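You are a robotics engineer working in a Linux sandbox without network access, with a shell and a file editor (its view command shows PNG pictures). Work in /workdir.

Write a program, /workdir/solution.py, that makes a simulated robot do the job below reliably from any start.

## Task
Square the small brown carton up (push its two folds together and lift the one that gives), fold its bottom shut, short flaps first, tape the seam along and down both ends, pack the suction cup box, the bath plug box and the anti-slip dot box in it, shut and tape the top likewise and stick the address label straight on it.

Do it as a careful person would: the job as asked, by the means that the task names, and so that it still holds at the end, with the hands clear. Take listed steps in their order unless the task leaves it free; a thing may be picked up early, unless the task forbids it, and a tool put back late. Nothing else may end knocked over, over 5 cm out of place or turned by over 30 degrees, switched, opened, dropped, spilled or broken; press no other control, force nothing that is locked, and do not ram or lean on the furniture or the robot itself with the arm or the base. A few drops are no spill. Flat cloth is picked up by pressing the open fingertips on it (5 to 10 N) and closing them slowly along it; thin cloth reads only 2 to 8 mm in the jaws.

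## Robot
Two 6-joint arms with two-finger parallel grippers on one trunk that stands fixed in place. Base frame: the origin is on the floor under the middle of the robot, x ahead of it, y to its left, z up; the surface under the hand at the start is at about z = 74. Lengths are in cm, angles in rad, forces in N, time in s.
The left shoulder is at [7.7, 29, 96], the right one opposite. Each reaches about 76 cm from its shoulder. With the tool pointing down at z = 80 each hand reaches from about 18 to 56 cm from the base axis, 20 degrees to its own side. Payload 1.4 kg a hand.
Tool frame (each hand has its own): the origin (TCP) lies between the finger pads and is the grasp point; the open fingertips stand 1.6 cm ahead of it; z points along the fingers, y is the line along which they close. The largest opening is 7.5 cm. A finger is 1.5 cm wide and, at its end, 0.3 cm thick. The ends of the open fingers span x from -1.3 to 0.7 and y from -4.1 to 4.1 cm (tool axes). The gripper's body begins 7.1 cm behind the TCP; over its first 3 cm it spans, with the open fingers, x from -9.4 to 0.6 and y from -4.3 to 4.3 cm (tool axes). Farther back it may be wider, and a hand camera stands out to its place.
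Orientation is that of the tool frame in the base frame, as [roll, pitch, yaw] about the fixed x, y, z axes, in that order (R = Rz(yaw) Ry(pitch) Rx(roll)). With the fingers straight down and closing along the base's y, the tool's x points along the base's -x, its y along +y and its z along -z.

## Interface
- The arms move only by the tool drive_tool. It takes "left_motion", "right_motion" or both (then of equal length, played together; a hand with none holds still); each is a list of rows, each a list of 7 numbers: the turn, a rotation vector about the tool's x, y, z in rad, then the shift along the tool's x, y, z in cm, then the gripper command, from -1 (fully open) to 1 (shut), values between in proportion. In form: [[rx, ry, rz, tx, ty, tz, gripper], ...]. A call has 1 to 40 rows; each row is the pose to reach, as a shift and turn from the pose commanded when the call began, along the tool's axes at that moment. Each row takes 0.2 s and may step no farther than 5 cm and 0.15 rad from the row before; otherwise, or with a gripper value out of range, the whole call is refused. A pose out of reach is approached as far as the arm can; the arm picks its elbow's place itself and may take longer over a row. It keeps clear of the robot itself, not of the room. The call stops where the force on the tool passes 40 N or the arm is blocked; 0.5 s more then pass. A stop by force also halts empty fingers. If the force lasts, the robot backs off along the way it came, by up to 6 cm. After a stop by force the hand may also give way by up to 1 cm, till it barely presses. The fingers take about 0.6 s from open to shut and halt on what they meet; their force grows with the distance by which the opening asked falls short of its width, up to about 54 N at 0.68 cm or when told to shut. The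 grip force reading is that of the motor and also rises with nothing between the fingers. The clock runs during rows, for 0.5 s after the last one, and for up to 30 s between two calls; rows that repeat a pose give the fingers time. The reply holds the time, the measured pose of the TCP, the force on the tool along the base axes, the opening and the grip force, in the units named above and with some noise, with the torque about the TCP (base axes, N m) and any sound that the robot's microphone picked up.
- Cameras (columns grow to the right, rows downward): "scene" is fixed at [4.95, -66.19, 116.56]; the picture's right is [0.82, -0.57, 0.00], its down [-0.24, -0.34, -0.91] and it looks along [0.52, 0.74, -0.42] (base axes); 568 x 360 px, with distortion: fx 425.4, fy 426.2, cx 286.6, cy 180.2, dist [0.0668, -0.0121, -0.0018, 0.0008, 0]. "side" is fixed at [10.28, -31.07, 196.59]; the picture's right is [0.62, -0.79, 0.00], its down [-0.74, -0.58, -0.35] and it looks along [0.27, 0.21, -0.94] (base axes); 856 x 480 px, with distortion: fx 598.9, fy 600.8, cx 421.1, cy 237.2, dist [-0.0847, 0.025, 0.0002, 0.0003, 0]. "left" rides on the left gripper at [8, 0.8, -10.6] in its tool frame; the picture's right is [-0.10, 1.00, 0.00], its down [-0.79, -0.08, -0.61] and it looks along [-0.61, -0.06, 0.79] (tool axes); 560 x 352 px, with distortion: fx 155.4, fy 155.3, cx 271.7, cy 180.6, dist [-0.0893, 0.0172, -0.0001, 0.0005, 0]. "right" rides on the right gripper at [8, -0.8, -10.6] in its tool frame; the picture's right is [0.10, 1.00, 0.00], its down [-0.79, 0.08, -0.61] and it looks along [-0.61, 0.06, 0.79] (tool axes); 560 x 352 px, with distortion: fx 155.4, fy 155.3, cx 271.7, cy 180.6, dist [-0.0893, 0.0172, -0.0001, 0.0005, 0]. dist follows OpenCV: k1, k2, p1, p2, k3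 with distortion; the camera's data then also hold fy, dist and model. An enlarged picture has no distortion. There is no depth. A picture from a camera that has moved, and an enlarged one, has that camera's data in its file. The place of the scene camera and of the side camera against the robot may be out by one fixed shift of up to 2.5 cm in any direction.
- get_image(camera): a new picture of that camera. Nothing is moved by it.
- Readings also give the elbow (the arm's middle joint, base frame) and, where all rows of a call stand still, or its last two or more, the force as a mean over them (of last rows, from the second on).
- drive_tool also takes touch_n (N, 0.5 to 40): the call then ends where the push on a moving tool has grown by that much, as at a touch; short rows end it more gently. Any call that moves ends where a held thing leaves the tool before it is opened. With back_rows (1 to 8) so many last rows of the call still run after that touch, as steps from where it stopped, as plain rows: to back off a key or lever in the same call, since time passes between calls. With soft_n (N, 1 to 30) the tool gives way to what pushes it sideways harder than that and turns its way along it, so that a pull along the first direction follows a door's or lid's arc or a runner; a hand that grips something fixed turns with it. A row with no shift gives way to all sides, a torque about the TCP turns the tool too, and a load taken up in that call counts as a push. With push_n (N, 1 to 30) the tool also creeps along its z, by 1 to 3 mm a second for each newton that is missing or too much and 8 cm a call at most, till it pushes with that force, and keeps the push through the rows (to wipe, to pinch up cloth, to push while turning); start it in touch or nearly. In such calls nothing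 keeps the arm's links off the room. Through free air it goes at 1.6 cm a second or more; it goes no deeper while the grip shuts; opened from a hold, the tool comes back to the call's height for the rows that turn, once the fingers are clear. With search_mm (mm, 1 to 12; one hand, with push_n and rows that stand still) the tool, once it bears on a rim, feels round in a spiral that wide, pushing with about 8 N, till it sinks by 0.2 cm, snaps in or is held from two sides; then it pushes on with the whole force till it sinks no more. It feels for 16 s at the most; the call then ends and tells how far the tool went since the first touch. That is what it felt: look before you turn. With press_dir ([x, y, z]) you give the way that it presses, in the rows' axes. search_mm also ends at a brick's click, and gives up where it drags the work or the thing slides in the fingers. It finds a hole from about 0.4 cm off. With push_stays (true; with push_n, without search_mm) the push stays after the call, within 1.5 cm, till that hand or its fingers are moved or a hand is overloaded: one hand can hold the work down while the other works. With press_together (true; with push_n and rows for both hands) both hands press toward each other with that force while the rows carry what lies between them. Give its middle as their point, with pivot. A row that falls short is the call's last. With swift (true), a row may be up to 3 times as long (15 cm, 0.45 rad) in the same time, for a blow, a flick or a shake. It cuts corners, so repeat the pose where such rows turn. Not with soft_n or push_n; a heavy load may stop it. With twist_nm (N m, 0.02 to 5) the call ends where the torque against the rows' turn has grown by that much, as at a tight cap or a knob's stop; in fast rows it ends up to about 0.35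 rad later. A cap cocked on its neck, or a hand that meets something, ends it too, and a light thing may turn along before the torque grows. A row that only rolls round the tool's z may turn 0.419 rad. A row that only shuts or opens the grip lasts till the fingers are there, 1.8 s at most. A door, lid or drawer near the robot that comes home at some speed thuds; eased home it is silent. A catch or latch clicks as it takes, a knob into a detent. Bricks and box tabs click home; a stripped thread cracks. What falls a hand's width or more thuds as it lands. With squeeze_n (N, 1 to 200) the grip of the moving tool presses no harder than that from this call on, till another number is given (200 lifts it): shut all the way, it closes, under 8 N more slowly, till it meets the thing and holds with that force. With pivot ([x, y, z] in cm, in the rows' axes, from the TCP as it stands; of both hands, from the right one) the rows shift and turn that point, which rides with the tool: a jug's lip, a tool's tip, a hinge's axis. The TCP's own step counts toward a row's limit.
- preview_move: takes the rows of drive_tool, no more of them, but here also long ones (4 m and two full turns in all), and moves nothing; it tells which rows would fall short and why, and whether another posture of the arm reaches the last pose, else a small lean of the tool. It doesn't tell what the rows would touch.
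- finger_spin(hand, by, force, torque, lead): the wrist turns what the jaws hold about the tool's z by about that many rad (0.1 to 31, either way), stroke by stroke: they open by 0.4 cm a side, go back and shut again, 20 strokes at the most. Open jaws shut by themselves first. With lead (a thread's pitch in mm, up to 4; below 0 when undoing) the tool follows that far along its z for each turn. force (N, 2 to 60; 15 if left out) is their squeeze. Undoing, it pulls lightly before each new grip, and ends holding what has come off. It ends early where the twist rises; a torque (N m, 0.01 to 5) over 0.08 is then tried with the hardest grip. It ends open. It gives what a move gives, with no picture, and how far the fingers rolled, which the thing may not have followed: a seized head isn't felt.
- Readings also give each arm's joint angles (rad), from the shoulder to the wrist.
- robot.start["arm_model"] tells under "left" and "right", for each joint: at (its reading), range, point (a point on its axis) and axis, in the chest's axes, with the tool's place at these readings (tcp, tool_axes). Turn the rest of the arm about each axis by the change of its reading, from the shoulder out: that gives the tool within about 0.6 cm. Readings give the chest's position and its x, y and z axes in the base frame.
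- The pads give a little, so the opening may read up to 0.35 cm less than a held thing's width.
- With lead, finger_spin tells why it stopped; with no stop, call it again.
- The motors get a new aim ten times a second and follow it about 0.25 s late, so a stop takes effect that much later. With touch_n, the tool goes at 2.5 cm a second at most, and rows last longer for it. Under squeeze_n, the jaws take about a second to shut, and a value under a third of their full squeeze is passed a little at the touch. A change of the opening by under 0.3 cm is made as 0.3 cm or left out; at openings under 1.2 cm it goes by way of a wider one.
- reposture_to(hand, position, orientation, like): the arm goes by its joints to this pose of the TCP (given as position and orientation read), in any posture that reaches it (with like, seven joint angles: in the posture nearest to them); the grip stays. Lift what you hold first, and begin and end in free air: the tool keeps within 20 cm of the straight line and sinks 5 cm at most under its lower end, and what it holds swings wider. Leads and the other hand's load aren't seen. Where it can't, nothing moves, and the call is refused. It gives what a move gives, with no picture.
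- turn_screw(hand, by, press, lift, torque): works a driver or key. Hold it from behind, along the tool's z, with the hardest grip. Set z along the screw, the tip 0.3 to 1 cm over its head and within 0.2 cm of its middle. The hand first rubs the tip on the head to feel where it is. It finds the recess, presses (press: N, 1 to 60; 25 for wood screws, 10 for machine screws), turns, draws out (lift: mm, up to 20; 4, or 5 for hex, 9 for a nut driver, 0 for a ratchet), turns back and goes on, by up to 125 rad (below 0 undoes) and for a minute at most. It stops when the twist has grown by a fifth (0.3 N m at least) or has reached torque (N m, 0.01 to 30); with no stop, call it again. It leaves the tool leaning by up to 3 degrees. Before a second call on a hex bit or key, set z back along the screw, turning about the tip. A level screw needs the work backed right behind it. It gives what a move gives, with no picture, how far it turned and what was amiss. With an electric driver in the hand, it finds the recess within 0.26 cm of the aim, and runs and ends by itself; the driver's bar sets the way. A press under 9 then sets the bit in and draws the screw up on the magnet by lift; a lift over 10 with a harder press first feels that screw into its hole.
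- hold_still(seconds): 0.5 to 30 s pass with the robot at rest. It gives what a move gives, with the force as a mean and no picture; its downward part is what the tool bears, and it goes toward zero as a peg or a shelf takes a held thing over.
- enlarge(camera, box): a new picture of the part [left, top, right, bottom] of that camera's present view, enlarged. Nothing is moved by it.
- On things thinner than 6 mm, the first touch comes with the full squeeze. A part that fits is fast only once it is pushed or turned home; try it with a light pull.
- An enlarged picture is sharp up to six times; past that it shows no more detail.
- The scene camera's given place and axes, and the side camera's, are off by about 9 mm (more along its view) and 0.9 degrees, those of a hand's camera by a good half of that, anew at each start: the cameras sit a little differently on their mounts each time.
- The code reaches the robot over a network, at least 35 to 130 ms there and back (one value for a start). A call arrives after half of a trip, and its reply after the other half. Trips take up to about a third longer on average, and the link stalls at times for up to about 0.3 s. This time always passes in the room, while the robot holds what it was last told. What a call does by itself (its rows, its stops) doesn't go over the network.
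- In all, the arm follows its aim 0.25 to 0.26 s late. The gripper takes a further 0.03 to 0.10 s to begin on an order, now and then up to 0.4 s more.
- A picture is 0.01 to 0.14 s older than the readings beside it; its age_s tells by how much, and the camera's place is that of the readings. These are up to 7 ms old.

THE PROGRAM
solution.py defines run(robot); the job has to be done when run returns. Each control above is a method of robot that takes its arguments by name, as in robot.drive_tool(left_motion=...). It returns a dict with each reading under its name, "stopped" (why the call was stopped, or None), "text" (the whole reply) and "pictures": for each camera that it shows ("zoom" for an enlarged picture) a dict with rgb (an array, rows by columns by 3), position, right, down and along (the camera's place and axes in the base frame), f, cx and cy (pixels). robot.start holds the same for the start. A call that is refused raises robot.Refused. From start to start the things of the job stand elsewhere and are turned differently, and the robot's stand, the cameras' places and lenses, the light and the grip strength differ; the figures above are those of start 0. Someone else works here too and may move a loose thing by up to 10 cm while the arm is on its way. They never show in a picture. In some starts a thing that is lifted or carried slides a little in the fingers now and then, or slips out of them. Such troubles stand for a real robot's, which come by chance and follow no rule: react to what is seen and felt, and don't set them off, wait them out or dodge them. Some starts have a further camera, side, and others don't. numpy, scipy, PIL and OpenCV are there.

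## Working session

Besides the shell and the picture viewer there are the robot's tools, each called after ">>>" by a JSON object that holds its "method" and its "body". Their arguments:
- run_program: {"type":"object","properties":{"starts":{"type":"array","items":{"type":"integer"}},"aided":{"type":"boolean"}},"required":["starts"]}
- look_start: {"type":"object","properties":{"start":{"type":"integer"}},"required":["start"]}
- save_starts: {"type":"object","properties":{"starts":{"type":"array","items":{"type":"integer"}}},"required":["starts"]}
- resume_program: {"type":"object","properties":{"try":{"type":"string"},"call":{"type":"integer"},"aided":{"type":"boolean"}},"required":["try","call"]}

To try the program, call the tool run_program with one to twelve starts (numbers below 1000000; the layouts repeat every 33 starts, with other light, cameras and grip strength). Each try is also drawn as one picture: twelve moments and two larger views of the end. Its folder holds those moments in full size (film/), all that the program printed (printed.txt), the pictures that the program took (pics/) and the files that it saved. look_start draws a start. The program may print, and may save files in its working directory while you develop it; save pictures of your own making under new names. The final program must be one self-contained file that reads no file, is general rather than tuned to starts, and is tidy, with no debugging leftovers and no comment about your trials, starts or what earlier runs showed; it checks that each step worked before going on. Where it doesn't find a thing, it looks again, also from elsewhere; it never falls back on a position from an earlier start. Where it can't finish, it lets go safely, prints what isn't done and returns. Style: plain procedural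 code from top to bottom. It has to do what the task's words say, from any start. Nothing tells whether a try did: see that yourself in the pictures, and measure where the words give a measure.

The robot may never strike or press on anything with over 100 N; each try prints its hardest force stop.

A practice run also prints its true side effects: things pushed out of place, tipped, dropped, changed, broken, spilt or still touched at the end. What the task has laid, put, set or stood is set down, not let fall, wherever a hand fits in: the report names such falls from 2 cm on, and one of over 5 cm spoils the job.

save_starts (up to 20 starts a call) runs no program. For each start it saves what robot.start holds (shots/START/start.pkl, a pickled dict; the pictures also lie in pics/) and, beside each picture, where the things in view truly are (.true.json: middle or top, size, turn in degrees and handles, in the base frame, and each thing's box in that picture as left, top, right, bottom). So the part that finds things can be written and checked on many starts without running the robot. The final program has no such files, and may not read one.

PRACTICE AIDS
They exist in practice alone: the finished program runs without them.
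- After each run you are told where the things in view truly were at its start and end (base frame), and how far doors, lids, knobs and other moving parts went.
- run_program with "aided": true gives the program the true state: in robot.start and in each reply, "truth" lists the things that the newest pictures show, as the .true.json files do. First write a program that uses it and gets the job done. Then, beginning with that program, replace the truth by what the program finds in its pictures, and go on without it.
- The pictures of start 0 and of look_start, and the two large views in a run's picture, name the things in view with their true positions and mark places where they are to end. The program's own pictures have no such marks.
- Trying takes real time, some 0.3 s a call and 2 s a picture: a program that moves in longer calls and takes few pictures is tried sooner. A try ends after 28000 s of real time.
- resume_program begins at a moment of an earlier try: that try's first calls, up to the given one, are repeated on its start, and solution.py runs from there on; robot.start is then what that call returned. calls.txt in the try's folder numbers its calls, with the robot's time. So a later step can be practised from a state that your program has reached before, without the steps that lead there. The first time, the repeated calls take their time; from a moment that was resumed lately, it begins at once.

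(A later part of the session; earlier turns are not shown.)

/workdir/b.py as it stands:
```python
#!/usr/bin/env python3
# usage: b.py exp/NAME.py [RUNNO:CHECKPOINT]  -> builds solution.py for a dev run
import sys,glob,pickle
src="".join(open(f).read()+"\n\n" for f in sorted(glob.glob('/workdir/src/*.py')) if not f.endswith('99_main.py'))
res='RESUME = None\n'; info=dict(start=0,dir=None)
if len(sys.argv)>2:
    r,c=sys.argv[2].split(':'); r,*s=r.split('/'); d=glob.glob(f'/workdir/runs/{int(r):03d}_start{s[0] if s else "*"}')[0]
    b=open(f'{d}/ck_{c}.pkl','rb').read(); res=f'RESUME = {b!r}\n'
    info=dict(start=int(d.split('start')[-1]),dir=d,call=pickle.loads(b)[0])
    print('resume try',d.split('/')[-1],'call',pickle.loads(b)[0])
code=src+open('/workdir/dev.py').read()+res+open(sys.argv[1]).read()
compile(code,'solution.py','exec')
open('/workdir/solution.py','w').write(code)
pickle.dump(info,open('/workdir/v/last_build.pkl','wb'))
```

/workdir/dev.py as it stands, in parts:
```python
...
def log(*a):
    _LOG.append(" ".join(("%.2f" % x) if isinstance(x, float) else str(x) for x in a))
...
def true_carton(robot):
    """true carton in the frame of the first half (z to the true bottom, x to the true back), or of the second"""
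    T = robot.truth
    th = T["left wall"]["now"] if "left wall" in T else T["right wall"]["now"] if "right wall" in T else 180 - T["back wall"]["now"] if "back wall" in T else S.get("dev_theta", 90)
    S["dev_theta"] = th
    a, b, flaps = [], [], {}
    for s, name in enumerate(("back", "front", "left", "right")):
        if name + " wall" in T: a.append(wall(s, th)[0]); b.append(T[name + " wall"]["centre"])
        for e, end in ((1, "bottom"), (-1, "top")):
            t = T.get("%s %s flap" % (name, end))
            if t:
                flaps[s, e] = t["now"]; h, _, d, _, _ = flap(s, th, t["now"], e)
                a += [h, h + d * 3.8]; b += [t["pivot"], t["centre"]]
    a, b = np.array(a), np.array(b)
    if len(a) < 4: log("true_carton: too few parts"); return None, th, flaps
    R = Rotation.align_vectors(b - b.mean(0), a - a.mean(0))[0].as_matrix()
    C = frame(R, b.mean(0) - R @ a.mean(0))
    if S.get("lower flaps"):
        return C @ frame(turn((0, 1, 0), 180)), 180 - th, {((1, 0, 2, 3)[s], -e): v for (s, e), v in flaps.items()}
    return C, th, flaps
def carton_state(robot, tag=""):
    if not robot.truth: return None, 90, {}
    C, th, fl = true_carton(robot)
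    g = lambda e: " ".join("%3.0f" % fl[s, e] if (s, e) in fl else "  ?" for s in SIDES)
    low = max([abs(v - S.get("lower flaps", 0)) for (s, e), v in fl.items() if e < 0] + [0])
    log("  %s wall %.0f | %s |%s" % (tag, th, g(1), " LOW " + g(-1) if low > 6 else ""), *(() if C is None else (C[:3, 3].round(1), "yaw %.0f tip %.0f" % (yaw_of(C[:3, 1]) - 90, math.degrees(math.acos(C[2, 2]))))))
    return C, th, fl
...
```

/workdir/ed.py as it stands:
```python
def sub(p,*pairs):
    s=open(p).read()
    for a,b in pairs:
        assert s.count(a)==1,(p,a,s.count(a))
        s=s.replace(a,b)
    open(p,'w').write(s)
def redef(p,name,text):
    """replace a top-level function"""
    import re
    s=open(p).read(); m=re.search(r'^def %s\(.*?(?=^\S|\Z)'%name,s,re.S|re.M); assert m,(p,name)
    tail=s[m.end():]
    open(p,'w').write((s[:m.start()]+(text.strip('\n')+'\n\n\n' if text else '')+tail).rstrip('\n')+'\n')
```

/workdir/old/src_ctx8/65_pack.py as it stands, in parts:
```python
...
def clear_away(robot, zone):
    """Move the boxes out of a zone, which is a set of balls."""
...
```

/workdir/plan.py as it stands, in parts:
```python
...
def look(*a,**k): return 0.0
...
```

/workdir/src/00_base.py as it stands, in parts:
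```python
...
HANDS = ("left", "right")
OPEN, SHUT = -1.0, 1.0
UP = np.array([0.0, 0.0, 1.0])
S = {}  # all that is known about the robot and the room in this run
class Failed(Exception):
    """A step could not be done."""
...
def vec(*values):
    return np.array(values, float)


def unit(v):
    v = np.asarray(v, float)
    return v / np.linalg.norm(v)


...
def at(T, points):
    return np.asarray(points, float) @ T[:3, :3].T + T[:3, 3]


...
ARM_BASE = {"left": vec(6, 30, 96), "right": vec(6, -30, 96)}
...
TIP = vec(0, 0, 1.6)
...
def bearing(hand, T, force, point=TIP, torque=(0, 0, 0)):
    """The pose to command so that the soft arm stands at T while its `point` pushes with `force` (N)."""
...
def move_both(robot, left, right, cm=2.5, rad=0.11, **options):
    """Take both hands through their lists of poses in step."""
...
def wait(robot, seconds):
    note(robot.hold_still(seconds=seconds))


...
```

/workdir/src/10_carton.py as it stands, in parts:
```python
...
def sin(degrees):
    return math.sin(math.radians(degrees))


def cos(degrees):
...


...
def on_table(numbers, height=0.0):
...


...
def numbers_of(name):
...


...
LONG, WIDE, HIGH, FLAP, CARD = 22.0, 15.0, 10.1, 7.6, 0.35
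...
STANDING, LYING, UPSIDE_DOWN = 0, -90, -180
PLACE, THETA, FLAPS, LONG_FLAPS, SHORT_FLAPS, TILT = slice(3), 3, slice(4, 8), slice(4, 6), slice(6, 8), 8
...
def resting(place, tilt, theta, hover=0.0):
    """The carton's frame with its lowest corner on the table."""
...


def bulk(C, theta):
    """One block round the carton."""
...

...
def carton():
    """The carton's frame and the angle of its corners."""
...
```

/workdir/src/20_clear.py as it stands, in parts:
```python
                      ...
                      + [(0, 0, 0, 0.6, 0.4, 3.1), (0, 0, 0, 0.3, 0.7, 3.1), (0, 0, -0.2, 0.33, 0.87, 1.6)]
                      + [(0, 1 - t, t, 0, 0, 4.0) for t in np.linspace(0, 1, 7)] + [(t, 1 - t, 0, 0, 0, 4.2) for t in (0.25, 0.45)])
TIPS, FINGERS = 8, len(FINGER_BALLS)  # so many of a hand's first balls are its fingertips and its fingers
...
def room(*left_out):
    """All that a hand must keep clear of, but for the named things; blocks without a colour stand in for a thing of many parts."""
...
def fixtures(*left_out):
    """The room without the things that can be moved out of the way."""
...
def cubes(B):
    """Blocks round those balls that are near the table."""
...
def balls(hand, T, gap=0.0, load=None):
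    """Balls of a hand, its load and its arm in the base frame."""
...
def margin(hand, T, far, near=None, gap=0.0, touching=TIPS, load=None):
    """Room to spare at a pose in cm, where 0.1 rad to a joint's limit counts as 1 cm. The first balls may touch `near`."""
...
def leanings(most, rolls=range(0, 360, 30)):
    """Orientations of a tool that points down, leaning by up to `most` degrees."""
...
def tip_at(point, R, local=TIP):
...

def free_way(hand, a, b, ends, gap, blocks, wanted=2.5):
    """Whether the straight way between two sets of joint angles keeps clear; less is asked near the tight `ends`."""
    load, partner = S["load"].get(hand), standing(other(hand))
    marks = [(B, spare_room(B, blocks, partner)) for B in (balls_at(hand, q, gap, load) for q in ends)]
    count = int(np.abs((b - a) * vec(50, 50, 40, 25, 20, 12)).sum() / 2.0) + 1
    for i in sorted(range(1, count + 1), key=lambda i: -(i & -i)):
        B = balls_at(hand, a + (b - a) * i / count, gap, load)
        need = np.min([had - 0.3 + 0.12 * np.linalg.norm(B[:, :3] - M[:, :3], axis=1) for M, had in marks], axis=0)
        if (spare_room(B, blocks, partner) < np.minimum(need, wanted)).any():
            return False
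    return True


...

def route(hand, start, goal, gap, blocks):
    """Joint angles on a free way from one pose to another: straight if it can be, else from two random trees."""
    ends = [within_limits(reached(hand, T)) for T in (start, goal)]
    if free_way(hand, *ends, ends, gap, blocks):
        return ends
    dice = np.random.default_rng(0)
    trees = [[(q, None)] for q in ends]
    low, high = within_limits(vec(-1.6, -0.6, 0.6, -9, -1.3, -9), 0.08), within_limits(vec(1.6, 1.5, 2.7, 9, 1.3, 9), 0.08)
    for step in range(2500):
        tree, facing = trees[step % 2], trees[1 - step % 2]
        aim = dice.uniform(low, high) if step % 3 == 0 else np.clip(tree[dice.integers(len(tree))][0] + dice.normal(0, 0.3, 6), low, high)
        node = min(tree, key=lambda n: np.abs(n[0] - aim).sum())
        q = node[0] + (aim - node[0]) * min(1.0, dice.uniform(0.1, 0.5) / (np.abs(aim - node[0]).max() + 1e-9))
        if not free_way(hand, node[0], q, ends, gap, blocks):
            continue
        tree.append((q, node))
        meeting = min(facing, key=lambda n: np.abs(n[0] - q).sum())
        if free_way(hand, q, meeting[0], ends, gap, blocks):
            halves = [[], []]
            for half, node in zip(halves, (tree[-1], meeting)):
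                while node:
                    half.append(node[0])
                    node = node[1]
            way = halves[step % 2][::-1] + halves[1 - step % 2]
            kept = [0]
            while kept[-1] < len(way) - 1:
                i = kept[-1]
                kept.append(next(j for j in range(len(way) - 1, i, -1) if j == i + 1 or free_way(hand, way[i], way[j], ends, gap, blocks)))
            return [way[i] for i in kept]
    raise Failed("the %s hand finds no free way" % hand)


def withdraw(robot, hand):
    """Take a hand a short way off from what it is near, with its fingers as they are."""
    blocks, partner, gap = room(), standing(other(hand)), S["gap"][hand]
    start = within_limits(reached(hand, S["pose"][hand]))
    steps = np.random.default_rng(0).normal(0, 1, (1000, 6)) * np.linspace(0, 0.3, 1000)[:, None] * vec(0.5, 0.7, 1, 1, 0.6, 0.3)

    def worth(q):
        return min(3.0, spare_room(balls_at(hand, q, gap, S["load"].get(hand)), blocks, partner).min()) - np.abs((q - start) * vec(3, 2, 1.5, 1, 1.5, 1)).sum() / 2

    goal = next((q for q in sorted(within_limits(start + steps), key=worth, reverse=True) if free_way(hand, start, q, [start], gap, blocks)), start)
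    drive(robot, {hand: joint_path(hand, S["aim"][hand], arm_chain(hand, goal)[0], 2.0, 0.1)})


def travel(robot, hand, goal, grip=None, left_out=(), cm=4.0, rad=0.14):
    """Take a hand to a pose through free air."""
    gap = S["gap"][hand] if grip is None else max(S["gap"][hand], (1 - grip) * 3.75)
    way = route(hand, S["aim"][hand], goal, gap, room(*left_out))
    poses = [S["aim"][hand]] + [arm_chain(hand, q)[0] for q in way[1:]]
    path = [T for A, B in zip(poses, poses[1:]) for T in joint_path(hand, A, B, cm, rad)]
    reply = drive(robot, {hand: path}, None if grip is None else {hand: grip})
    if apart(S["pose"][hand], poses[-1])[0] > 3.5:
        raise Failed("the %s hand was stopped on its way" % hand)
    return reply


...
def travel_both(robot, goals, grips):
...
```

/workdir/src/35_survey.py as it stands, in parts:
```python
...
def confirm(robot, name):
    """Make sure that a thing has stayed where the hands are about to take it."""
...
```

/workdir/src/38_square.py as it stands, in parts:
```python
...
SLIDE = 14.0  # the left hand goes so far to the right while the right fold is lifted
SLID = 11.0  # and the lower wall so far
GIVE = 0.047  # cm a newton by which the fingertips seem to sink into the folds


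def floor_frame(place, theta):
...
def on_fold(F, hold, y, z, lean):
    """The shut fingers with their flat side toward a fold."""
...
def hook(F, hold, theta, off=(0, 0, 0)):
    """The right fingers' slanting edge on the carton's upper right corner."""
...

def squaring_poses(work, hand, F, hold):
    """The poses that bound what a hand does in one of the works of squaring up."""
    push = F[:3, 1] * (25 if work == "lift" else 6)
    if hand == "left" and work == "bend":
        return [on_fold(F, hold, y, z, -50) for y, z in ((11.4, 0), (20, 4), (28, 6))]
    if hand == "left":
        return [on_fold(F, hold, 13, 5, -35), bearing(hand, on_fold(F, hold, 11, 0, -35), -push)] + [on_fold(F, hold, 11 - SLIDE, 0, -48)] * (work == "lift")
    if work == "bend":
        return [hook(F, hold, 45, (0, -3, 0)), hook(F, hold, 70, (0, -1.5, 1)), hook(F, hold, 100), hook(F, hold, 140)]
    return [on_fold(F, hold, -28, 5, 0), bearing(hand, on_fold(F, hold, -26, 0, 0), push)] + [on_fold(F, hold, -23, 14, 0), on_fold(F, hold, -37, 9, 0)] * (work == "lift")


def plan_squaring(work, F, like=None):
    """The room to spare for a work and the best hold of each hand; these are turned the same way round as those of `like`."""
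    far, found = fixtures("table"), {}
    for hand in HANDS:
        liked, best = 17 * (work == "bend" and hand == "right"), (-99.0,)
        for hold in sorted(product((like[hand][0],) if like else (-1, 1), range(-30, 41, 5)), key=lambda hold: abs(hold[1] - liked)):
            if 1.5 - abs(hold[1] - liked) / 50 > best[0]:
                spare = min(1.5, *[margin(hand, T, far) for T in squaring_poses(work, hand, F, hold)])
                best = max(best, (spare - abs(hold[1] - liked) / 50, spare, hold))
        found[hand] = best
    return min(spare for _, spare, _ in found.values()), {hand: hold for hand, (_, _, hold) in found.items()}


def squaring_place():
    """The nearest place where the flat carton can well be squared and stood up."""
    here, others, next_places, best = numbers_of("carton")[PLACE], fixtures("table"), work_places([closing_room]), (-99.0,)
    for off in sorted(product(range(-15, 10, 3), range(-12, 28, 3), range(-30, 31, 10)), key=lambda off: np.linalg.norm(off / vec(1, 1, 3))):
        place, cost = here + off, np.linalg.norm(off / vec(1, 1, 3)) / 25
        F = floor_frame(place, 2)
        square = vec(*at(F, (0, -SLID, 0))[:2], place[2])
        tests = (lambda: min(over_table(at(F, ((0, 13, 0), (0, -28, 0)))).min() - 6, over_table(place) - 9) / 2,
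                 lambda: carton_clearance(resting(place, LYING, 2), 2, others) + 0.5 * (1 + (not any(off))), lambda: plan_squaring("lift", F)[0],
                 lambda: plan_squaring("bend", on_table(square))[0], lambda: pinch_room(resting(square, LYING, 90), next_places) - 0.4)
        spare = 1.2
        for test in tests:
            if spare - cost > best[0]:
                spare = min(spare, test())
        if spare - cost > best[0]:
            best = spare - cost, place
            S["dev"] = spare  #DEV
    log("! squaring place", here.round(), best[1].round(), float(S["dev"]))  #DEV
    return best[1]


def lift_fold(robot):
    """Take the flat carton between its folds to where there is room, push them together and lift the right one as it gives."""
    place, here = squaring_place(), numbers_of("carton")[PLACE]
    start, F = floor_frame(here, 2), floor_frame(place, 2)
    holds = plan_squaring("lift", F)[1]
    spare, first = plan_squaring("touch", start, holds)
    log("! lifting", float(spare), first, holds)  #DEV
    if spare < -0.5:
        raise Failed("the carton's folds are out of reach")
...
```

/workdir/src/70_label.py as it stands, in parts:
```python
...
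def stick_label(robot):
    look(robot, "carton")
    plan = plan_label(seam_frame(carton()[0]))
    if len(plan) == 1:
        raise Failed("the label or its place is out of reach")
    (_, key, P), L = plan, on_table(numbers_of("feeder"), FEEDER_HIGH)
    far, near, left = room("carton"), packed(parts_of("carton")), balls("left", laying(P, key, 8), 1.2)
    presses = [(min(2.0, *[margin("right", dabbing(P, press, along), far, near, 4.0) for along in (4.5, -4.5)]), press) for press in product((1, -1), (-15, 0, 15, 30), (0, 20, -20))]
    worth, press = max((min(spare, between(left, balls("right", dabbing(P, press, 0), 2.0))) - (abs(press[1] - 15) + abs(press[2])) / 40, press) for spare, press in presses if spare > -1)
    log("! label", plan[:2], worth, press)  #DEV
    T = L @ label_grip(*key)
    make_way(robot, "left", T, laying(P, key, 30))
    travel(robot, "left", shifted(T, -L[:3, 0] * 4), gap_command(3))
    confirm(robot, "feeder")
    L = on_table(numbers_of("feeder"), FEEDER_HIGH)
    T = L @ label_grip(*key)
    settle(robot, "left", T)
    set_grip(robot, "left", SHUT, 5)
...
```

View /workdir/v/m.jpg

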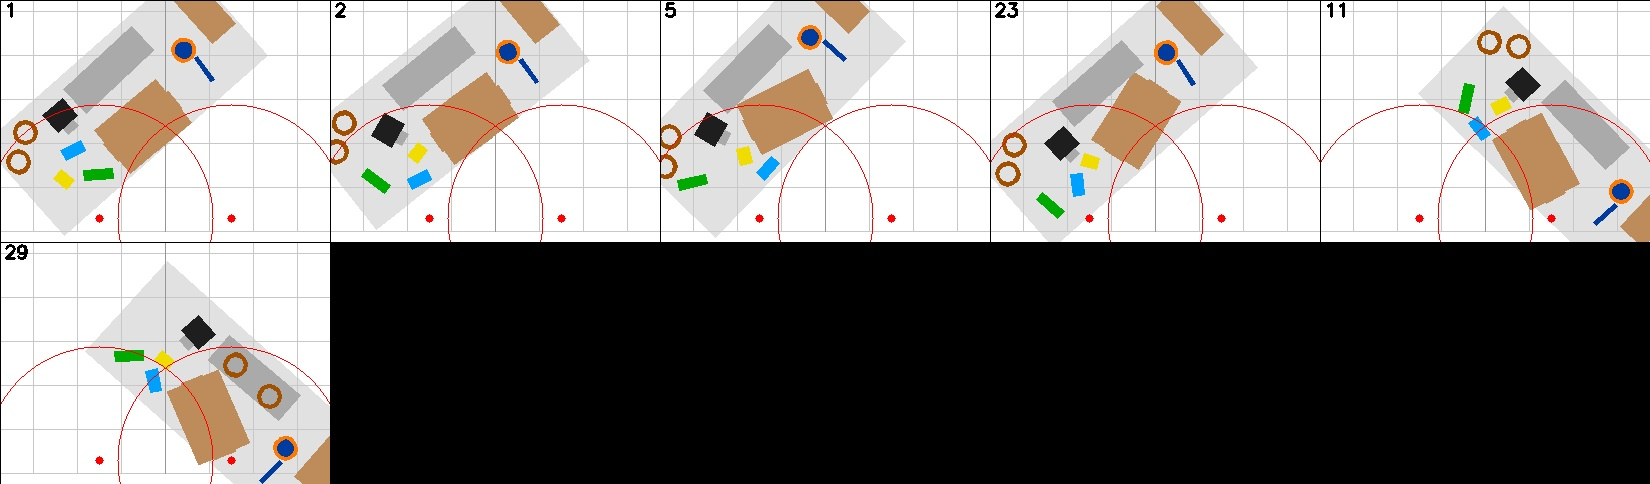

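```bash
cd /workdir && export OMP_NUM_THREADS=1 && python - <<'EOF'
from ed import *
P='/workdir/src/38_square.py'
sub(P,("GIVE = 0.047  # cm a newton by which the fingertips seem to sink into the folds\n",""))
redef(P,'squaring_poses','''def squaring_poses(work, hand, F, hold):
    """The poses that bound what a hand does in one of the works of squaring up."""
    push = F[:3, 1] * 25
    if hand == "left" and work == "bend":
        return [on_fold(F, hold, y, z, -50) for y, z in ((11.4, 0), (20, 4), (28, 6))]
    if hand == "left":
        return [on_fold(F, hold, 13, 5, -35), bearing(hand, on_fold(F, hold, 11, 0, -35), -push), on_fold(F, hold, 11 - SLIDE, 0, -48)]
    if work == "bend":
        return [hook(F, hold, 45, (0, -3, 0)), hook(F, hold, 70, (0, -1.5, 1)), hook(F, hold, 100), hook(F, hold, 140)]
    return [on_fold(F, hold, -28, 5, 0), bearing(hand, on_fold(F, hold, -26, 0, 0), push), on_fold(F, hold, -23, 14, 0), on_fold(F, hold, -37, 9, 0)]
''')
redef(P,'plan_squaring','''def plan_squaring(work, F):
    """The room to spare for a work and the best hold of each hand."""
    far, found = fixtures("table"), {}
    for hand in HANDS:
        liked, best = 17 * (work == "bend" and hand == "right"), (-99.0,)
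        for hold in sorted(product((-1, 1), range(-30, 41, 5)), key=lambda hold: abs(hold[1] - liked)):
            if 1.5 - abs(hold[1] - liked) / 50 > best[0]:
                spare = min(1.5, *[margin(hand, T, far) for T in squaring_poses(work, hand, F, hold)])
                best = max(best, (spare - abs(hold[1] - liked) / 50, spare, hold))
        found[hand] = best
    return min(spare for _, spare, _ in found.values()), {hand: hold for hand, (_, _, hold) in found.items()}
''')
sub(P,("        place, cost = here + off, np.linalg.norm(off / vec(1, 1, 3)) / 25\n","        place, cost = here + off, np.linalg.norm(off / vec(1, 1, 3)) / 25 + 0.45 * any(off)\n"))
redef(P,'lift_fold','''def drag_carton(robot, place):
    """Press the fingertips of both hands on the flat carton and slide it to a place."""
    here, far, presses = numbers_of("carton")[PLACE].copy(), fixtures("table"), {}

    def pressing(press, t, height=0.0):
        return tip_at(at(on_table(here + (place - here) * t, height), press[0]), press[1])

    for hand in HANDS:
        options = [((x, y * np.sign(ARM_BASE[hand][1]), 1.2), R) for x in (0, -8, 8) for y in (13, 8) for R in leanings(45)]
        presses[hand] = max(options, key=lambda press: min(1.5, *[margin(hand, pressing(press, t), far) for t in (0, 1)]) - press[1][2, 2] + abs(press[0][1]) / 10 - abs(press[0][0]) / 40)
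    log("! drag", *[(p[0], p[1][:, 2].round(1)) for p in presses.values()])  #DEV
    clear_away(robot, [bulk(resting(here + (place - here) * t, LYING, 2), 2) for t in (0.3, 0.65, 1)])
    travel_both(robot, {hand: pressing(presses[hand], 0, 4) for hand in HANDS}, dict.fromkeys(HANDS, SHUT))
    confirm(robot, "carton")
    paths = []
    for hand, press in presses.items():
        pull = 3 * unit(pressing(press, 1, 1e-6)[:3, 3] - pressing(press, 0)[:3, 3])
        paths.append([pressing(press, 0)] + [bearing(hand, pressing(press, t), pull * (t > 0) - UP * 9) for t in np.linspace(0, 1.1, 12)] + [pressing(press, 1.1, 4)])
    move_both(robot, *paths, cm=1.2)
    unmoved, numbers_of("carton")[PLACE] = numbers_of("carton").copy(), place
    look(robot, "carton", [unmoved])


def lift_fold(robot):
    """Push the flat carton's folds together and lift the right one as it gives."""
    F = floor_frame(numbers_of("carton"), 2)
    spare, holds = plan_squaring("lift", F)
    log("! lifting", float(spare), holds)  #DEV
    if spare < -0.5:
        raise Failed("the carton's folds are out of reach")
    clear_away(robot, cubes(balls("left", on_fold(F, holds["left"], 13, 0, -35))))
    travel_both(robot, {"left": on_fold(F, holds["left"], 13, 5, -35), "right": on_fold(F, holds["right"], -28, 5, 0)}, dict.fromkeys(HANDS, SHUT))
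    confirm(robot, "carton")
    F = floor_frame(numbers_of("carton"), carton()[1])

    def pushing(theta, force, slide=0, left=-35, right=0):
        y, z = -LONG / 2 - WIDE * cos(theta) - slide, WIDE * sin(theta)
        _, inward, up = force * unit((0, LONG + WIDE * cos(theta), z))
        return (bearing("left", on_fold(F, holds["left"], LONG / 2 + 0.4 - slide, 0, left), -F[:3, 1] * inward - UP * 3),
                bearing("right", on_fold(F, holds["right"], y - 0.7, max(0, z - 1.2), right), F[:3, 1] * inward - UP * (up if theta else 2)))

    def push(*keys):
        """Gives the distance between the fingertips."""
        if move_both(robot, *zip(*[pushing(*key) for key in keys]), cm=0.8, rad=0.04)["stopped"]:
            raise Failed("the hands were stopped on the folds")
        carton_state(robot, "push %s span %.2f" % (keys[-1][:2], np.linalg.norm(at(S["pose"]["left"], TIP) - at(S["pose"]["right"], TIP))))  #DEV
        return np.linalg.norm(at(S["pose"]["left"], TIP) - at(S["pose"]["right"], TIP))

    move_both(robot, [on_fold(F, holds["left"], 12.7, -0.6, -35)], [on_fold(F, holds["right"], -27.7, -0.5, 0)], cm=1.5)
    flat = push((0, 3), (0, 8), (12, 10)) + WIDE * (1 - cos(carton()[1]))
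    for left in (-35, -42, -30):
        push((12, 25, 0, left, -12), (13, 25, 0, left, 3), (18, 25, 0, left, -8))
        if push((24, 17, 1), (30, 13, 2), (36, 10, 3)) < flat - 0.6:
            push((45, 9, 4.4), (60, 7, 7.5, -38), (75, 6, 11, -42), (90, 5, SLIDE, -45), (100, 5, SLIDE, -48))
            wait(robot, 3)
            push((85, 1, SLIDE, -48), (70, 0, SLIDE, -48), (55, -1, SLIDE, -48), (45, -3, SLIDE, -48))
            break
        push((12, 10))
    else:
        push((0, 6), (0, -4))
    unopened = numbers_of("carton").copy()
    numbers_of("carton")[[0, 1, THETA]] = *at(F, (0, -SLID - WIDE / 2 * cos(47), 0))[:2], 47
    look(robot, "carton", [unopened])
''')
sub(P,('''    look(robot, "carton")
    if carton()[1] < 30:
        lift_fold(robot)
''','''    look(robot, "carton")
    for _ in range(3 if carton()[1] < 30 else 0):
        place = squaring_place()
        if np.allclose(place, numbers_of("carton")[PLACE]):
            break
        drag_carton(robot, place)
    if carton()[1] < 30:
        lift_fold(robot)
'''))
P='/workdir/src/20_clear.py'
sub(P,("for t in (0.25, 0.45)]","for t in (0.2, 0.38)]"),
 ("def free_way(hand, a, b, ends, gap, blocks, wanted=2.5):","def free_way(hand, a, b, ends, gap, blocks, wanted):"),
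 ("had - 0.3 + 0.12 * np.linalg","had - 0.3 + wanted / 20 * np.linalg"),
 ("def route(hand, start, goal, gap, blocks):","def route(hand, start, goal, gap, blocks, wanted):"),
 ("another: straight if it can be, else from two random trees.","another, if there is one: straight, or else from two random trees."),
 ("free_way(hand, *ends, ends, gap, blocks)","free_way(hand, *ends, ends, gap, blocks, wanted)"),
 ("free_way(hand, node[0], q, ends, gap, blocks)","free_way(hand, node[0], q, ends, gap, blocks, wanted)"),
 ("free_way(hand, q, meeting[0], ends, gap, blocks)","free_way(hand, q, meeting[0], ends, gap, blocks, wanted)"),
 ("way[j], ends, gap, blocks)","way[j], ends, gap, blocks, wanted)"),
 ("[start], gap, blocks)","[start], gap, blocks, 1.5)"),
 ("range(2500)","range(1200)"),
 ('''    raise Failed("the %s hand finds no free way" % hand)
''','''    return None
'''),
 ('''    way = route(hand, S["aim"][hand], goal, gap, room(*left_out))
''','''    way = route(hand, S["aim"][hand], goal, gap, room(*left_out), 2.5) or route(hand, S["aim"][hand], goal, gap, room(*left_out), 0.8)
    if not way:
        raise Failed("the %s hand finds no free way" % hand)
'''))
EOF
cat src/50_turn.py src/65_pack.py src/70_label.py; ./b.py exp/all.py
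```

```text
# ---------------------------------------------------------------- turning the carton
# A place is x, y and turn; places to choose from come with a liking each.

PROPPED = -126  # tilted so far, the carton leans on the left fingers by its own weight


def carried(C, theta, place, t):
    """The carton at the share t of its way from C to standing at a place."""
    lying = C[2, 2] < 0.5
    x, y = C[:2, 3] + (place[:2] - C[:2, 3]) * np.interp(t, (0.05, 0.75), (0, 1))
    yaw = np.interp(t, (0.1, 0.85), (wrap(yaw_of(C[:3, 1]) - 90), place[2]))
    hover = np.interp(t, (0, 0.15, 0.9, 1), (0, 1.8, 1.8, -0.2) if lying else (0, 0.4, 0.4, 0))
    return resting((x, y, yaw), np.interp(t, (0.05, 0.9), (LYING * lying, STANDING)), theta, hover)


def carton_clearance(C, theta, others):
    """How far the carton's outline stays from other things."""
    corners = at(C, carton_corners(theta))
    points = np.vstack([np.linspace(corners[i], corners[j], 9) for i, j in EDGES])
    return distances(np.column_stack([points, np.zeros(len(points))]), others).min()


def flap_grip(C, theta, grip, bend, bent=True, back=0.0):
    """Tool pose that pinches a flap which is bent outward by `bend`, or is about to be."""
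    side, along, slant, sign = grip
    hinge, axis, out, normal, _ = flap(side, theta, -bend)
    z = axis * sin(slant) - out * cos(slant)
    return C @ tool(hinge + axis * along + (out if bent else UP) * 5.8 - z * back, z, cross(sign * normal, z))


def plan_pinch(C, theta, places):
    """The worth, hand, grip, bend and place of the best way to carry the carton by a flap to one of some places, or else toward them."""
    far, others, best, lying = fixtures(), fixtures("table"), (-9.0,), C[2, 2] < 0.5
    here = vec(*C[:2, 3], wrap(yaw_of(C[:3, 1]) - 90))
    halfway = [here + off for off in product((0, -5, 5), (0, -7, 7), (0, -20, 20)) if over_table(C[:3, 3] + (*off[:2], 0)) > 7]
    halfway = [(place, -0.3 - np.linalg.norm((place - places[0][0]) / vec(1, 1, 4)) / 30) for place in halfway]
    near = {side: carton_blocks(np.eye(4), theta, without=side) for side in (FAR, NEAR)}
    stops = [(place, min(2.0, min(carton_clearance(B, theta, others) for B in frames) + 0.5), liking, frames) for place, liking in places + halfway
             for frames in [[carried(C, theta, place, t) for t in (1, 0.9, 0.7, 0.45, 0.25)]]]

    def spare(hand, B, grip, gap, *bending):
        return margin(hand, flap_grip(B, theta, grip, *bending), far, packed([(B @ T, half) for T, half, _ in near[grip[0]]]), gap, 0)

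    for hand, *grip in product(HANDS, (FAR,) if lying else (FAR, NEAR), (0, -3.5, 3.5), (0, -15, 15, -30, 30, -45, 45), (1, -1)):
        for bend in (15, 25, 35, 45) if lying else (0,):
            worth = min(2.0, spare(hand, C, grip, 6.0, bend, False), spare(hand, C, grip, 6.0, bend, False, 4) + 0.5, spare(hand, C, grip, 0.4, bend))
            if worth > 0.6:
                break
        for place, clearance, liking, frames in stops:
            least, bonus = min(worth, clearance), liking - bend / 40 - (grip[2] / 55) ** 2
            for B in frames:
                if least >= 0.3 and least + bonus > best[0]:
                    least = min(least, spare(hand, B, grip, 0.4, 0))
            if least >= 0.3 and least + bonus > best[0]:
                best = least + bonus, hand, grip, bend, place
    return best


def pinch_room(C, places):
    """How well the carton could be carried on from C."""
    return plan_pinch(C, 90, [(place, 0) for place, _ in places[:6]])[0] + 1.2


def carry_by_flap(robot, places):
    """Take the carton by a flap and stand it at one of some places."""
    if not places:
        raise Failed("there is no place for the carton")
    plan = plan_pinch(*carton(), places)
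    if len(plan) == 1:
        raise Failed("no flap to carry the carton by is in reach")
    _, hand, grip, bend, place = plan
    log("! pinch %.1f" % plan[0], *plan[1:])  #DEV
    clear_away(robot, [bulk(carried(*carton(), place, t), carton()[1]) for t in (0.25, 0.45, 0.7, 1)])
    make_way(robot, hand, *[flap_grip(carried(*carton(), place, t), carton()[1], grip, 0) for t in (0.25, 0.7, 1)])
    travel(robot, hand, flap_grip(*carton(), grip, bend, False, 4), gap_command(6))
    confirm(robot, "carton")
    (C, theta), unmoved = carton(), numbers_of("carton").copy()
    move(robot, hand, flap_grip(C, theta, grip, bend, False))
    drive(robot, {hand: line(S["aim"][hand], flap_grip(C, theta, grip, bend), least=5)}, {hand: SHUT})
    state(robot, "pinched", [hand])  #DEV
    if S["gap"][hand] > 0.12:
        poses = [flap_grip(carried(C, theta, place, t), theta, grip, bend * max(0, 1 - 4 * t)) for t in np.linspace(0.05, 1, 20)]
        move(robot, hand, *[bearing(hand, T, UP) for T in poses], cm=2, rad=0.1)
        state(robot, "set", [hand]); carton_state(robot)  #DEV
    set_grip(robot, hand, gap_command(2.0))
    set_grip(robot, hand, gap_command(6.0))
    numbers_of("carton")[[0, 1, 2, TILT]] = *place, STANDING
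    look(robot, "carton", [unmoved], free=())
    withdraw(robot, hand)
    look(robot, "carton", [unmoved])


def toppled(place, t):
    """The carton at the share t of its way from upside down to propped at a place; at 2 it lies."""
    numbers = numbers_of("carton")
    return resting(numbers[PLACE] + (place - numbers[PLACE]) * min(1.0, 2 * t), np.interp(t, (0.4, 1, 2), (UPSIDE_DOWN, PROPPED, LYING)), numbers[THETA])


def wall_touch(hand, hold, place, t, off=0.0):
    """The shut fingers in the middle of a hand's long wall, and the way to push."""
    C, sign = toppled(place, t), -1 if hand == "left" else 1
    swing, lean = np.add(hold[1], np.subtract(hold[2], hold[1]) * min(1.0, 2 * t))
    level = sign * cross(C[:3, 1], UP) * cos(swing) - C[:3, 1] * sin(swing)
    return tool(at(C, (sign * (WIDE / 2 + CARD + 0.3 + off), 0, 0)), level * cos(lean) - UP * sin(lean), hold[0] * cross(level, UP), TIP), -sign * C[:3, 0]


def letting_down(hold, place):
    """The left hand's poses as it lowers the carton's edge and slides out from under it."""
    T, push = wall_touch("left", hold, place, 1)
    low = shifted(T, UP * (TABLE + 1.0 - at(T, TIP)[2]))
    return low, shifted(low, -unit(push * vec(1, 1, 0)) * 7)


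def plan_toppling(places, next_places):
    """The worth, holds and place of the best way to lay the carton down between both hands, from where it can go on to the next places."""
    theta, far, others, best = carton()[1], fixtures(), fixtures("table"), (-9.0,)
    for place, liking in sorted(places, key=lambda pair: -pair[1]):
        worth, holds = min(1.5, min(carton_clearance(toppled(place, t), theta, others) for t in (0.25, 0.5, 1, 2))), {}
        if worth + liking <= best[0] or worth <= 0:
            continue
        near = {t: packed(carton_blocks(toppled(place, t), theta)) for t in (0, 0.25, 0.5, 1)}
        for hand in HANDS:
            def spare(hold, *stops):
                return min(margin(hand, wall_touch(hand, hold, place, t, off)[0], far, near[t], 0.0, FINGERS) for t, off in stops)

            options = [(-9.0, None)]
            for sign in (1, -1) if worth > 0 and worth + liking > best[0] else ():
                firsts = sorted((min(2.0, spare((sign, aim, aim), (0, 3), (0, 0))) - abs(aim[0]) / 200, aim) for aim in product(range(-60, 61, 20), (15, 30, 45, 60)))
                for last in product((0, 20, -20, 40), (35, 42) if hand == "left" else (30, 45, 60)):
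                    least = spare((sign, last, last), (0.5, 0), (1, 0), (1, 3 * (hand == "right")))
                    if hand == "left":
                        least = min([least] + [margin(hand, T, far) + 0.8 for T in letting_down((sign, last, last), place)])
                    options += [(min(start, least, spare((sign, first, last), (0.25, 0))) - abs(last[0]) / 100, (sign, first, last)) for start, first in firsts[-3:] if least > 0]
            worth, holds[hand] = min(worth, max(options)[0]), max(options)[1]
        for turn_off in (0, 8):
            if worth > 0 and worth + liking > best[0]:
                worth = min(worth, pinch_room(toppled(place + (0, 0, turn_off), 2), next_places) + 0.5)
        if worth > 0 and worth + liking > best[0]:
            best = worth + liking, holds, place
    return best


def topple_carton(robot, next_places):
    """Tip the carton over between both hands and let it down on the left fingers, so that it lies on a long wall."""
    here = numbers_of("carton")[PLACE]
    places = [vec(here[0] + x, here[1] + y, yaw) for x, y, yaw in product(range(-9, 7, 3), range(-10, 16, 5), range(15, 91, 15))]
    plan = plan_toppling([(place, -abs(place[2] - 55) / 70 - np.hypot(*(place - here)[:2]) / 25) for place in places if over_table(place) > 9], next_places)
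    if len(plan) == 1:
        raise Failed("no way to turn the carton over is in reach")
    _, holds, place = plan
    log("! topple %.1f" % plan[0], *holds.values(), place.round())  #DEV

    def guide(steps, **options):
        touches = {hand: [(wall_touch(hand, holds[hand], place, t), force) for t, force in steps] for hand in HANDS}
        move_both(robot, *[[bearing(hand, T, push * force) for (T, push), force in touches[hand]] for hand in HANDS], **options)
        carton_state(robot, "guide %.2f" % steps[-1][0])  #DEV

    clear_away(robot, [bulk(toppled(place, t), carton()[1]) for t in (0.25, 0.5, 1, 2)] + [cube for T in letting_down(holds["left"], place) for cube in cubes(balls("left", T))])
    travel_both(robot, {hand: wall_touch(hand, holds[hand], place, 0, 3)[0] for hand in HANDS}, dict.fromkeys(HANDS, SHUT))
    confirm(robot, "carton")
    guide([(0, 0), (0, 5)], cm=1)
    guide([(t, 5) for t in np.linspace(0.05, 0.5, 10)], cm=1.5, rad=0.08)
    guide([(t, 5) for t in np.linspace(0.55, 1, 10)] + [(1, 0)], cm=1.2, rad=0.08)
    move(robot, "right", wall_touch("right", holds["right"], place, 1, 4)[0])
    move(robot, "left", *letting_down(holds["left"], place), cm=0.7)
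    numbers_of("carton")[[0, 1, 2, TILT]] = *place, LYING
    look(robot, "carton", [carton_but(TILT, UPSIDE_DOWN)])
# ---------------------------------------------------------------- packing
# The short flaps swing deep into the carton, so the boxes go in its middle: two side by side, the shortest on the lowest.

PACKING = {  # how far from the middle, away from the arm; how high; by how much the hand is tilted toward the arm
    "suction cup box": (-3.2, 0.0, -2), "anti-slip dot box": (3.6, 0.0, 18), "bath plug box": (3.6, 2.6, 10)}
PACKING_GRIP = (0.3, 4, 0)  # with a box held so, the hand and its camera fit between the short flaps


def stowing(C, hand, name, way):
    """A box's foot on its way in: over the carton, in its middle, over its place and there."""
    (across, height, tilt), out = PACKING[name], np.sign(C[:3, 0] @ (C[:3, 3] - ARM_BASE[hand]))
    raised = GOODS[name][1][1] / 2 * sin(abs(tilt))
    steps = ((0, 18.5, 0), (0, 4.8, 0), (across, 4.2 + raised, tilt), (across, height + raised + 0.3, tilt))
    return [C @ frame(turn((0, -out, 0), tilt) @ turn(UP, 90 * way), (out * x, 0, z + 1.5 * CARD - HIGH / 2)) for x, z, tilt in steps]


def plan_stowing(C):
    """The room to spare for the hand that reaches best into the carton, that hand, and the end that its camera is to face."""
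    far, near, options = fixtures(), packed(carton_blocks(C, 90)), []
    for hand, way in product(HANDS, (1, -1)):
        poses = [F @ box_grip(name, 1, *PACKING_GRIP) for name in PACKING for F in stowing(C, hand, name, way)]
        spare = min(margin(hand, T, far) for T in poses)
        options.append((min([spare] + [margin(hand, T, far, near, 5.0, FINGERS) + 1 for T in poses if spare > 0]), hand, way))
    return max(options)


def packing_hold(hand, name, place, far):
    """The room to spare for taking a box from a place into the carton, and the way round that gives it."""
    return max((grip_room(hand, name, place, box_grip(name, sign, *PACKING_GRIP), far), sign) for sign in (1, -1))


def pack_box(robot, name):
    make_workable(robot, PACKING_NEEDS)
    look(robot, name)
    (_, hand, way), far = plan_stowing(carton()[0]), room(name)
    if packing_hold(hand, name, numbers_of(name), far)[0] < 0.5:
        pass_box(robot, name, lambda place: max(0, packing_hold(hand, name, place, far)[0] - 1))
    sign = packing_hold(hand, name, numbers_of(name), far)[1]
    take(robot, hand, name, box_grip(name, sign, *PACKING_GRIP))

    def pose(step):
        return stowing(carton()[0], hand, name, way)[step] @ frame(turn(UP, 90 - 90 * sign)) @ grip_of(hand)

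    make_way(robot, hand, pose(0), pose(3))
    travel(robot, hand, pose(0))
    look(robot, "carton", free=[other(hand)])
    see_grip(robot, hand)
    move(robot, hand, pose(0), pose(1), pose(2), cm=1.5)
    way_out = [shifted(pose(3), UP * 3), pose(1), pose(0)]
    settle(robot, hand, pose(3))
    release(robot, hand, GOODS[name][1][1] + 0.9)
    del S["things"][name]
    move(robot, hand, *way_out, cm=2)
    snap(robot, "in", cams=(hand,)); boxes_state(robot)  #DEV
# ---------------------------------------------------------------- the label
# The label's frame: origin in its middle, x from its free end into the feeder, z out of its printed face.

LABEL_LONG, LABEL_WIDE, FEEDER_HIGH = 10.0, 6.0, 7.5
LABEL_HELD = 1.4  # so much of its end lies between the fingers


def feeder_shape(numbers):
    L = on_table(numbers, FEEDER_HIGH)
    return [block(L @ frame(None, (0, 0, 0.02)), (LABEL_LONG, LABEL_WIDE, 0.04), "white"), block(L @ frame(None, (3.77, 0, -FEEDER_HIGH / 2)), (10.6, 11.7, FEEDER_HIGH), "dark")]


def label_grip(sign, lean, swing, straight=False):
    """Tool pose on the label's end, which it bends by `lean` until the label is free and lies straight."""
    z = vec(cos(swing), sin(swing), 0)
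    return frame(turn((0, 1, 0), 0 if straight else lean), (LABEL_HELD - LABEL_LONG / 2, 0, 0)) @ tool((0, 0, 0), z, sign * cross(UP, z), TIP)


def laying(P, key, rise):
    """The left hand while the label's far end is at its place P and the label rises to the fingers at an angle."""
    start = vec(LABEL_HELD - LABEL_LONG / 2, 0, 0)
    lifted = vec(LABEL_LONG / 2, 0, 0) + (LABEL_LONG - LABEL_HELD) * vec(-cos(rise), 0, sin(rise))
    return P @ shifted(label_grip(key[0], 30, key[2]), lifted - start)


def plan_label(B):
    """The room to spare, the grip and the label's place on the carton's top, square to its edges."""
    L, far, best = on_table(numbers_of("feeder"), FEEDER_HIGH), room("feeder", "carton"), (-9.0,)
    feeder, box = packed(parts_of("feeder")[1:]), packed([block(shifted(B, -UP * HIGH / 2), (LONG + 2 * CARD, WIDE + 2 * CARD, HIGH))])
    places = [(B @ frame(turn(UP, 180), (0, across, 0)), liking) for across, liking in ((3.1, 0), (-3.1, -0.3))] + [(B @ frame(turn(UP, -90)), -1.0)]
    for key in product((1, -1), (15, 25, 35, 45, 55), (0, 15, -15, 30, -30)):
        T = L @ label_grip(*key)
        start = min(2.0, margin("left", T, far, feeder, 3.0), margin("left", shifted(T, -L[:3, 0] * 4), far, feeder, 3.0))
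        for P, liking in places if start > 0 else ():
            spare = min([start] + [margin("left", laying(P, key, rise), far, box, 1.2) for rise in (8, 50)])
            worth = spare + liking - key[1] / 40 - abs(key[2]) / 30
            if spare > 0 and worth > best[0]:
                best = worth, key, P
    return best


def dabbing(P, key, along, height=0.0):
    """The right hand's fingertips side by side on the label."""
    return P @ tool((along, 0, height), (-sin(key[1]), sin(key[2]), -cos(key[1])), (key[0], 0, 0), TIP)


def stick_label(robot):
    look(robot, "carton")
    plan = plan_label(seam_frame(carton()[0]))
    if len(plan) == 1:
        raise Failed("the label or its place is out of reach")
    (_, key, P), L = plan, on_table(numbers_of("feeder"), FEEDER_HIGH)
    far, near, left = room("carton"), packed(parts_of("carton")), balls("left", laying(P, key, 8), 1.2)
    presses = [(min(2.0, *[margin("right", dabbing(P, press, along), far, near, 4.0) for along in (4.5, -4.5)]), press) for press in product((1, -1), (-15, 0, 15, 30), (0, 20, -20))]
    worth, press = max((min(spare, between(left, balls("right", dabbing(P, press, 0), 2.0))) - (abs(press[1] - 15) + abs(press[2])) / 40, press) for spare, press in presses if spare > -1)
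    log("! label", plan[:2], worth, press)  #DEV
    T = L @ label_grip(*key)
    make_way(robot, "left", T, laying(P, key, 30))
    travel(robot, "left", shifted(T, -L[:3, 0] * 4), gap_command(3))
    confirm(robot, "feeder")
    L = on_table(numbers_of("feeder"), FEEDER_HIGH)
    T = L @ label_grip(*key)
    settle(robot, "left", T)
    set_grip(robot, "left", SHUT, 5)
    state(robot, "pinched", ["left"]); tr(robot, "address"); snap(robot, "pinched", L[:3, 3], 12, ("scene", "left"))  #DEV
    S["load"]["left"] = np.array([(*at(inv(label_grip(*key, True)), (x, y, 0)), 1.2) for x in (-2, 1, 4) for y in (-2, 2)])
    move(robot, "left", shifted(T, UP * 2), shifted(T, UP * 5 - L[:3, 0]), shifted(T, UP * 10 - L[:3, 0] * 5), cm=0.7)
    state(robot, "peeled", ["left"]); tr(robot, "address"); snap(robot, "peeled", L[:3, 3] + UP * 5, 14, ("scene", "left")); checkpoint(robot, "peeled")  #DEV
    travel(robot, "left", shifted(laying(P, key, 30), UP * 4))
    tr(robot, "address"); snap(robot, "over", P[:3, 3], 14)  #DEV
    settle(robot, "left", shifted(laying(P, key, 30), UP * 1.5))
    move(robot, "left", *[laying(P, key, rise) for rise in (30, 20, 10)], cm=0.6)
    tr(robot, "address"); snap(robot, "laid", P[:3, 3], 14)  #DEV
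    travel(robot, "right", dabbing(P, press, 3.5, 3), gap_command(2))

    def dab(*alongs):
        for along in alongs:
            above = dabbing(P, press, along, 1.5)
            move(robot, "right", above, dabbing(P, press, along), bearing("right", dabbing(P, press, along), -UP * 7), cm=0.8)
            move(robot, "right", *[dabbing(P, press, along), above] * (along != 0.5), cm=0.8) if along != 0.5 else None

    dab(3.5, 0.5)
    tr(robot, "address"); snap(robot, "pressed", P[:3, 3], 14)  #DEV
    del S["load"]["left"]
    set_grip(robot, "left", gap_command(1.3))
    move(robot, "left", shifted(laying(P, key, 10), UP * 0.5 - P[:3, 0] * 4), cm=0.6)
    move(robot, "left", shifted(laying(P, key, 10), UP * 3 - P[:3, 0] * 10))
    move(robot, "right", dabbing(P, press, 0.5), dabbing(P, press, 0.5, 1.5))
    set_grip(robot, "right", gap_command(3.6))
    dab(-2, -4.2, 0, 2, 4.2)
    tr(robot, "address"); snap(robot, "done", P[:3, 3], 14, ("scene", "right")); log("want", P[:3, 3], yaw_of(P[:3, 0]))  #DEV
```

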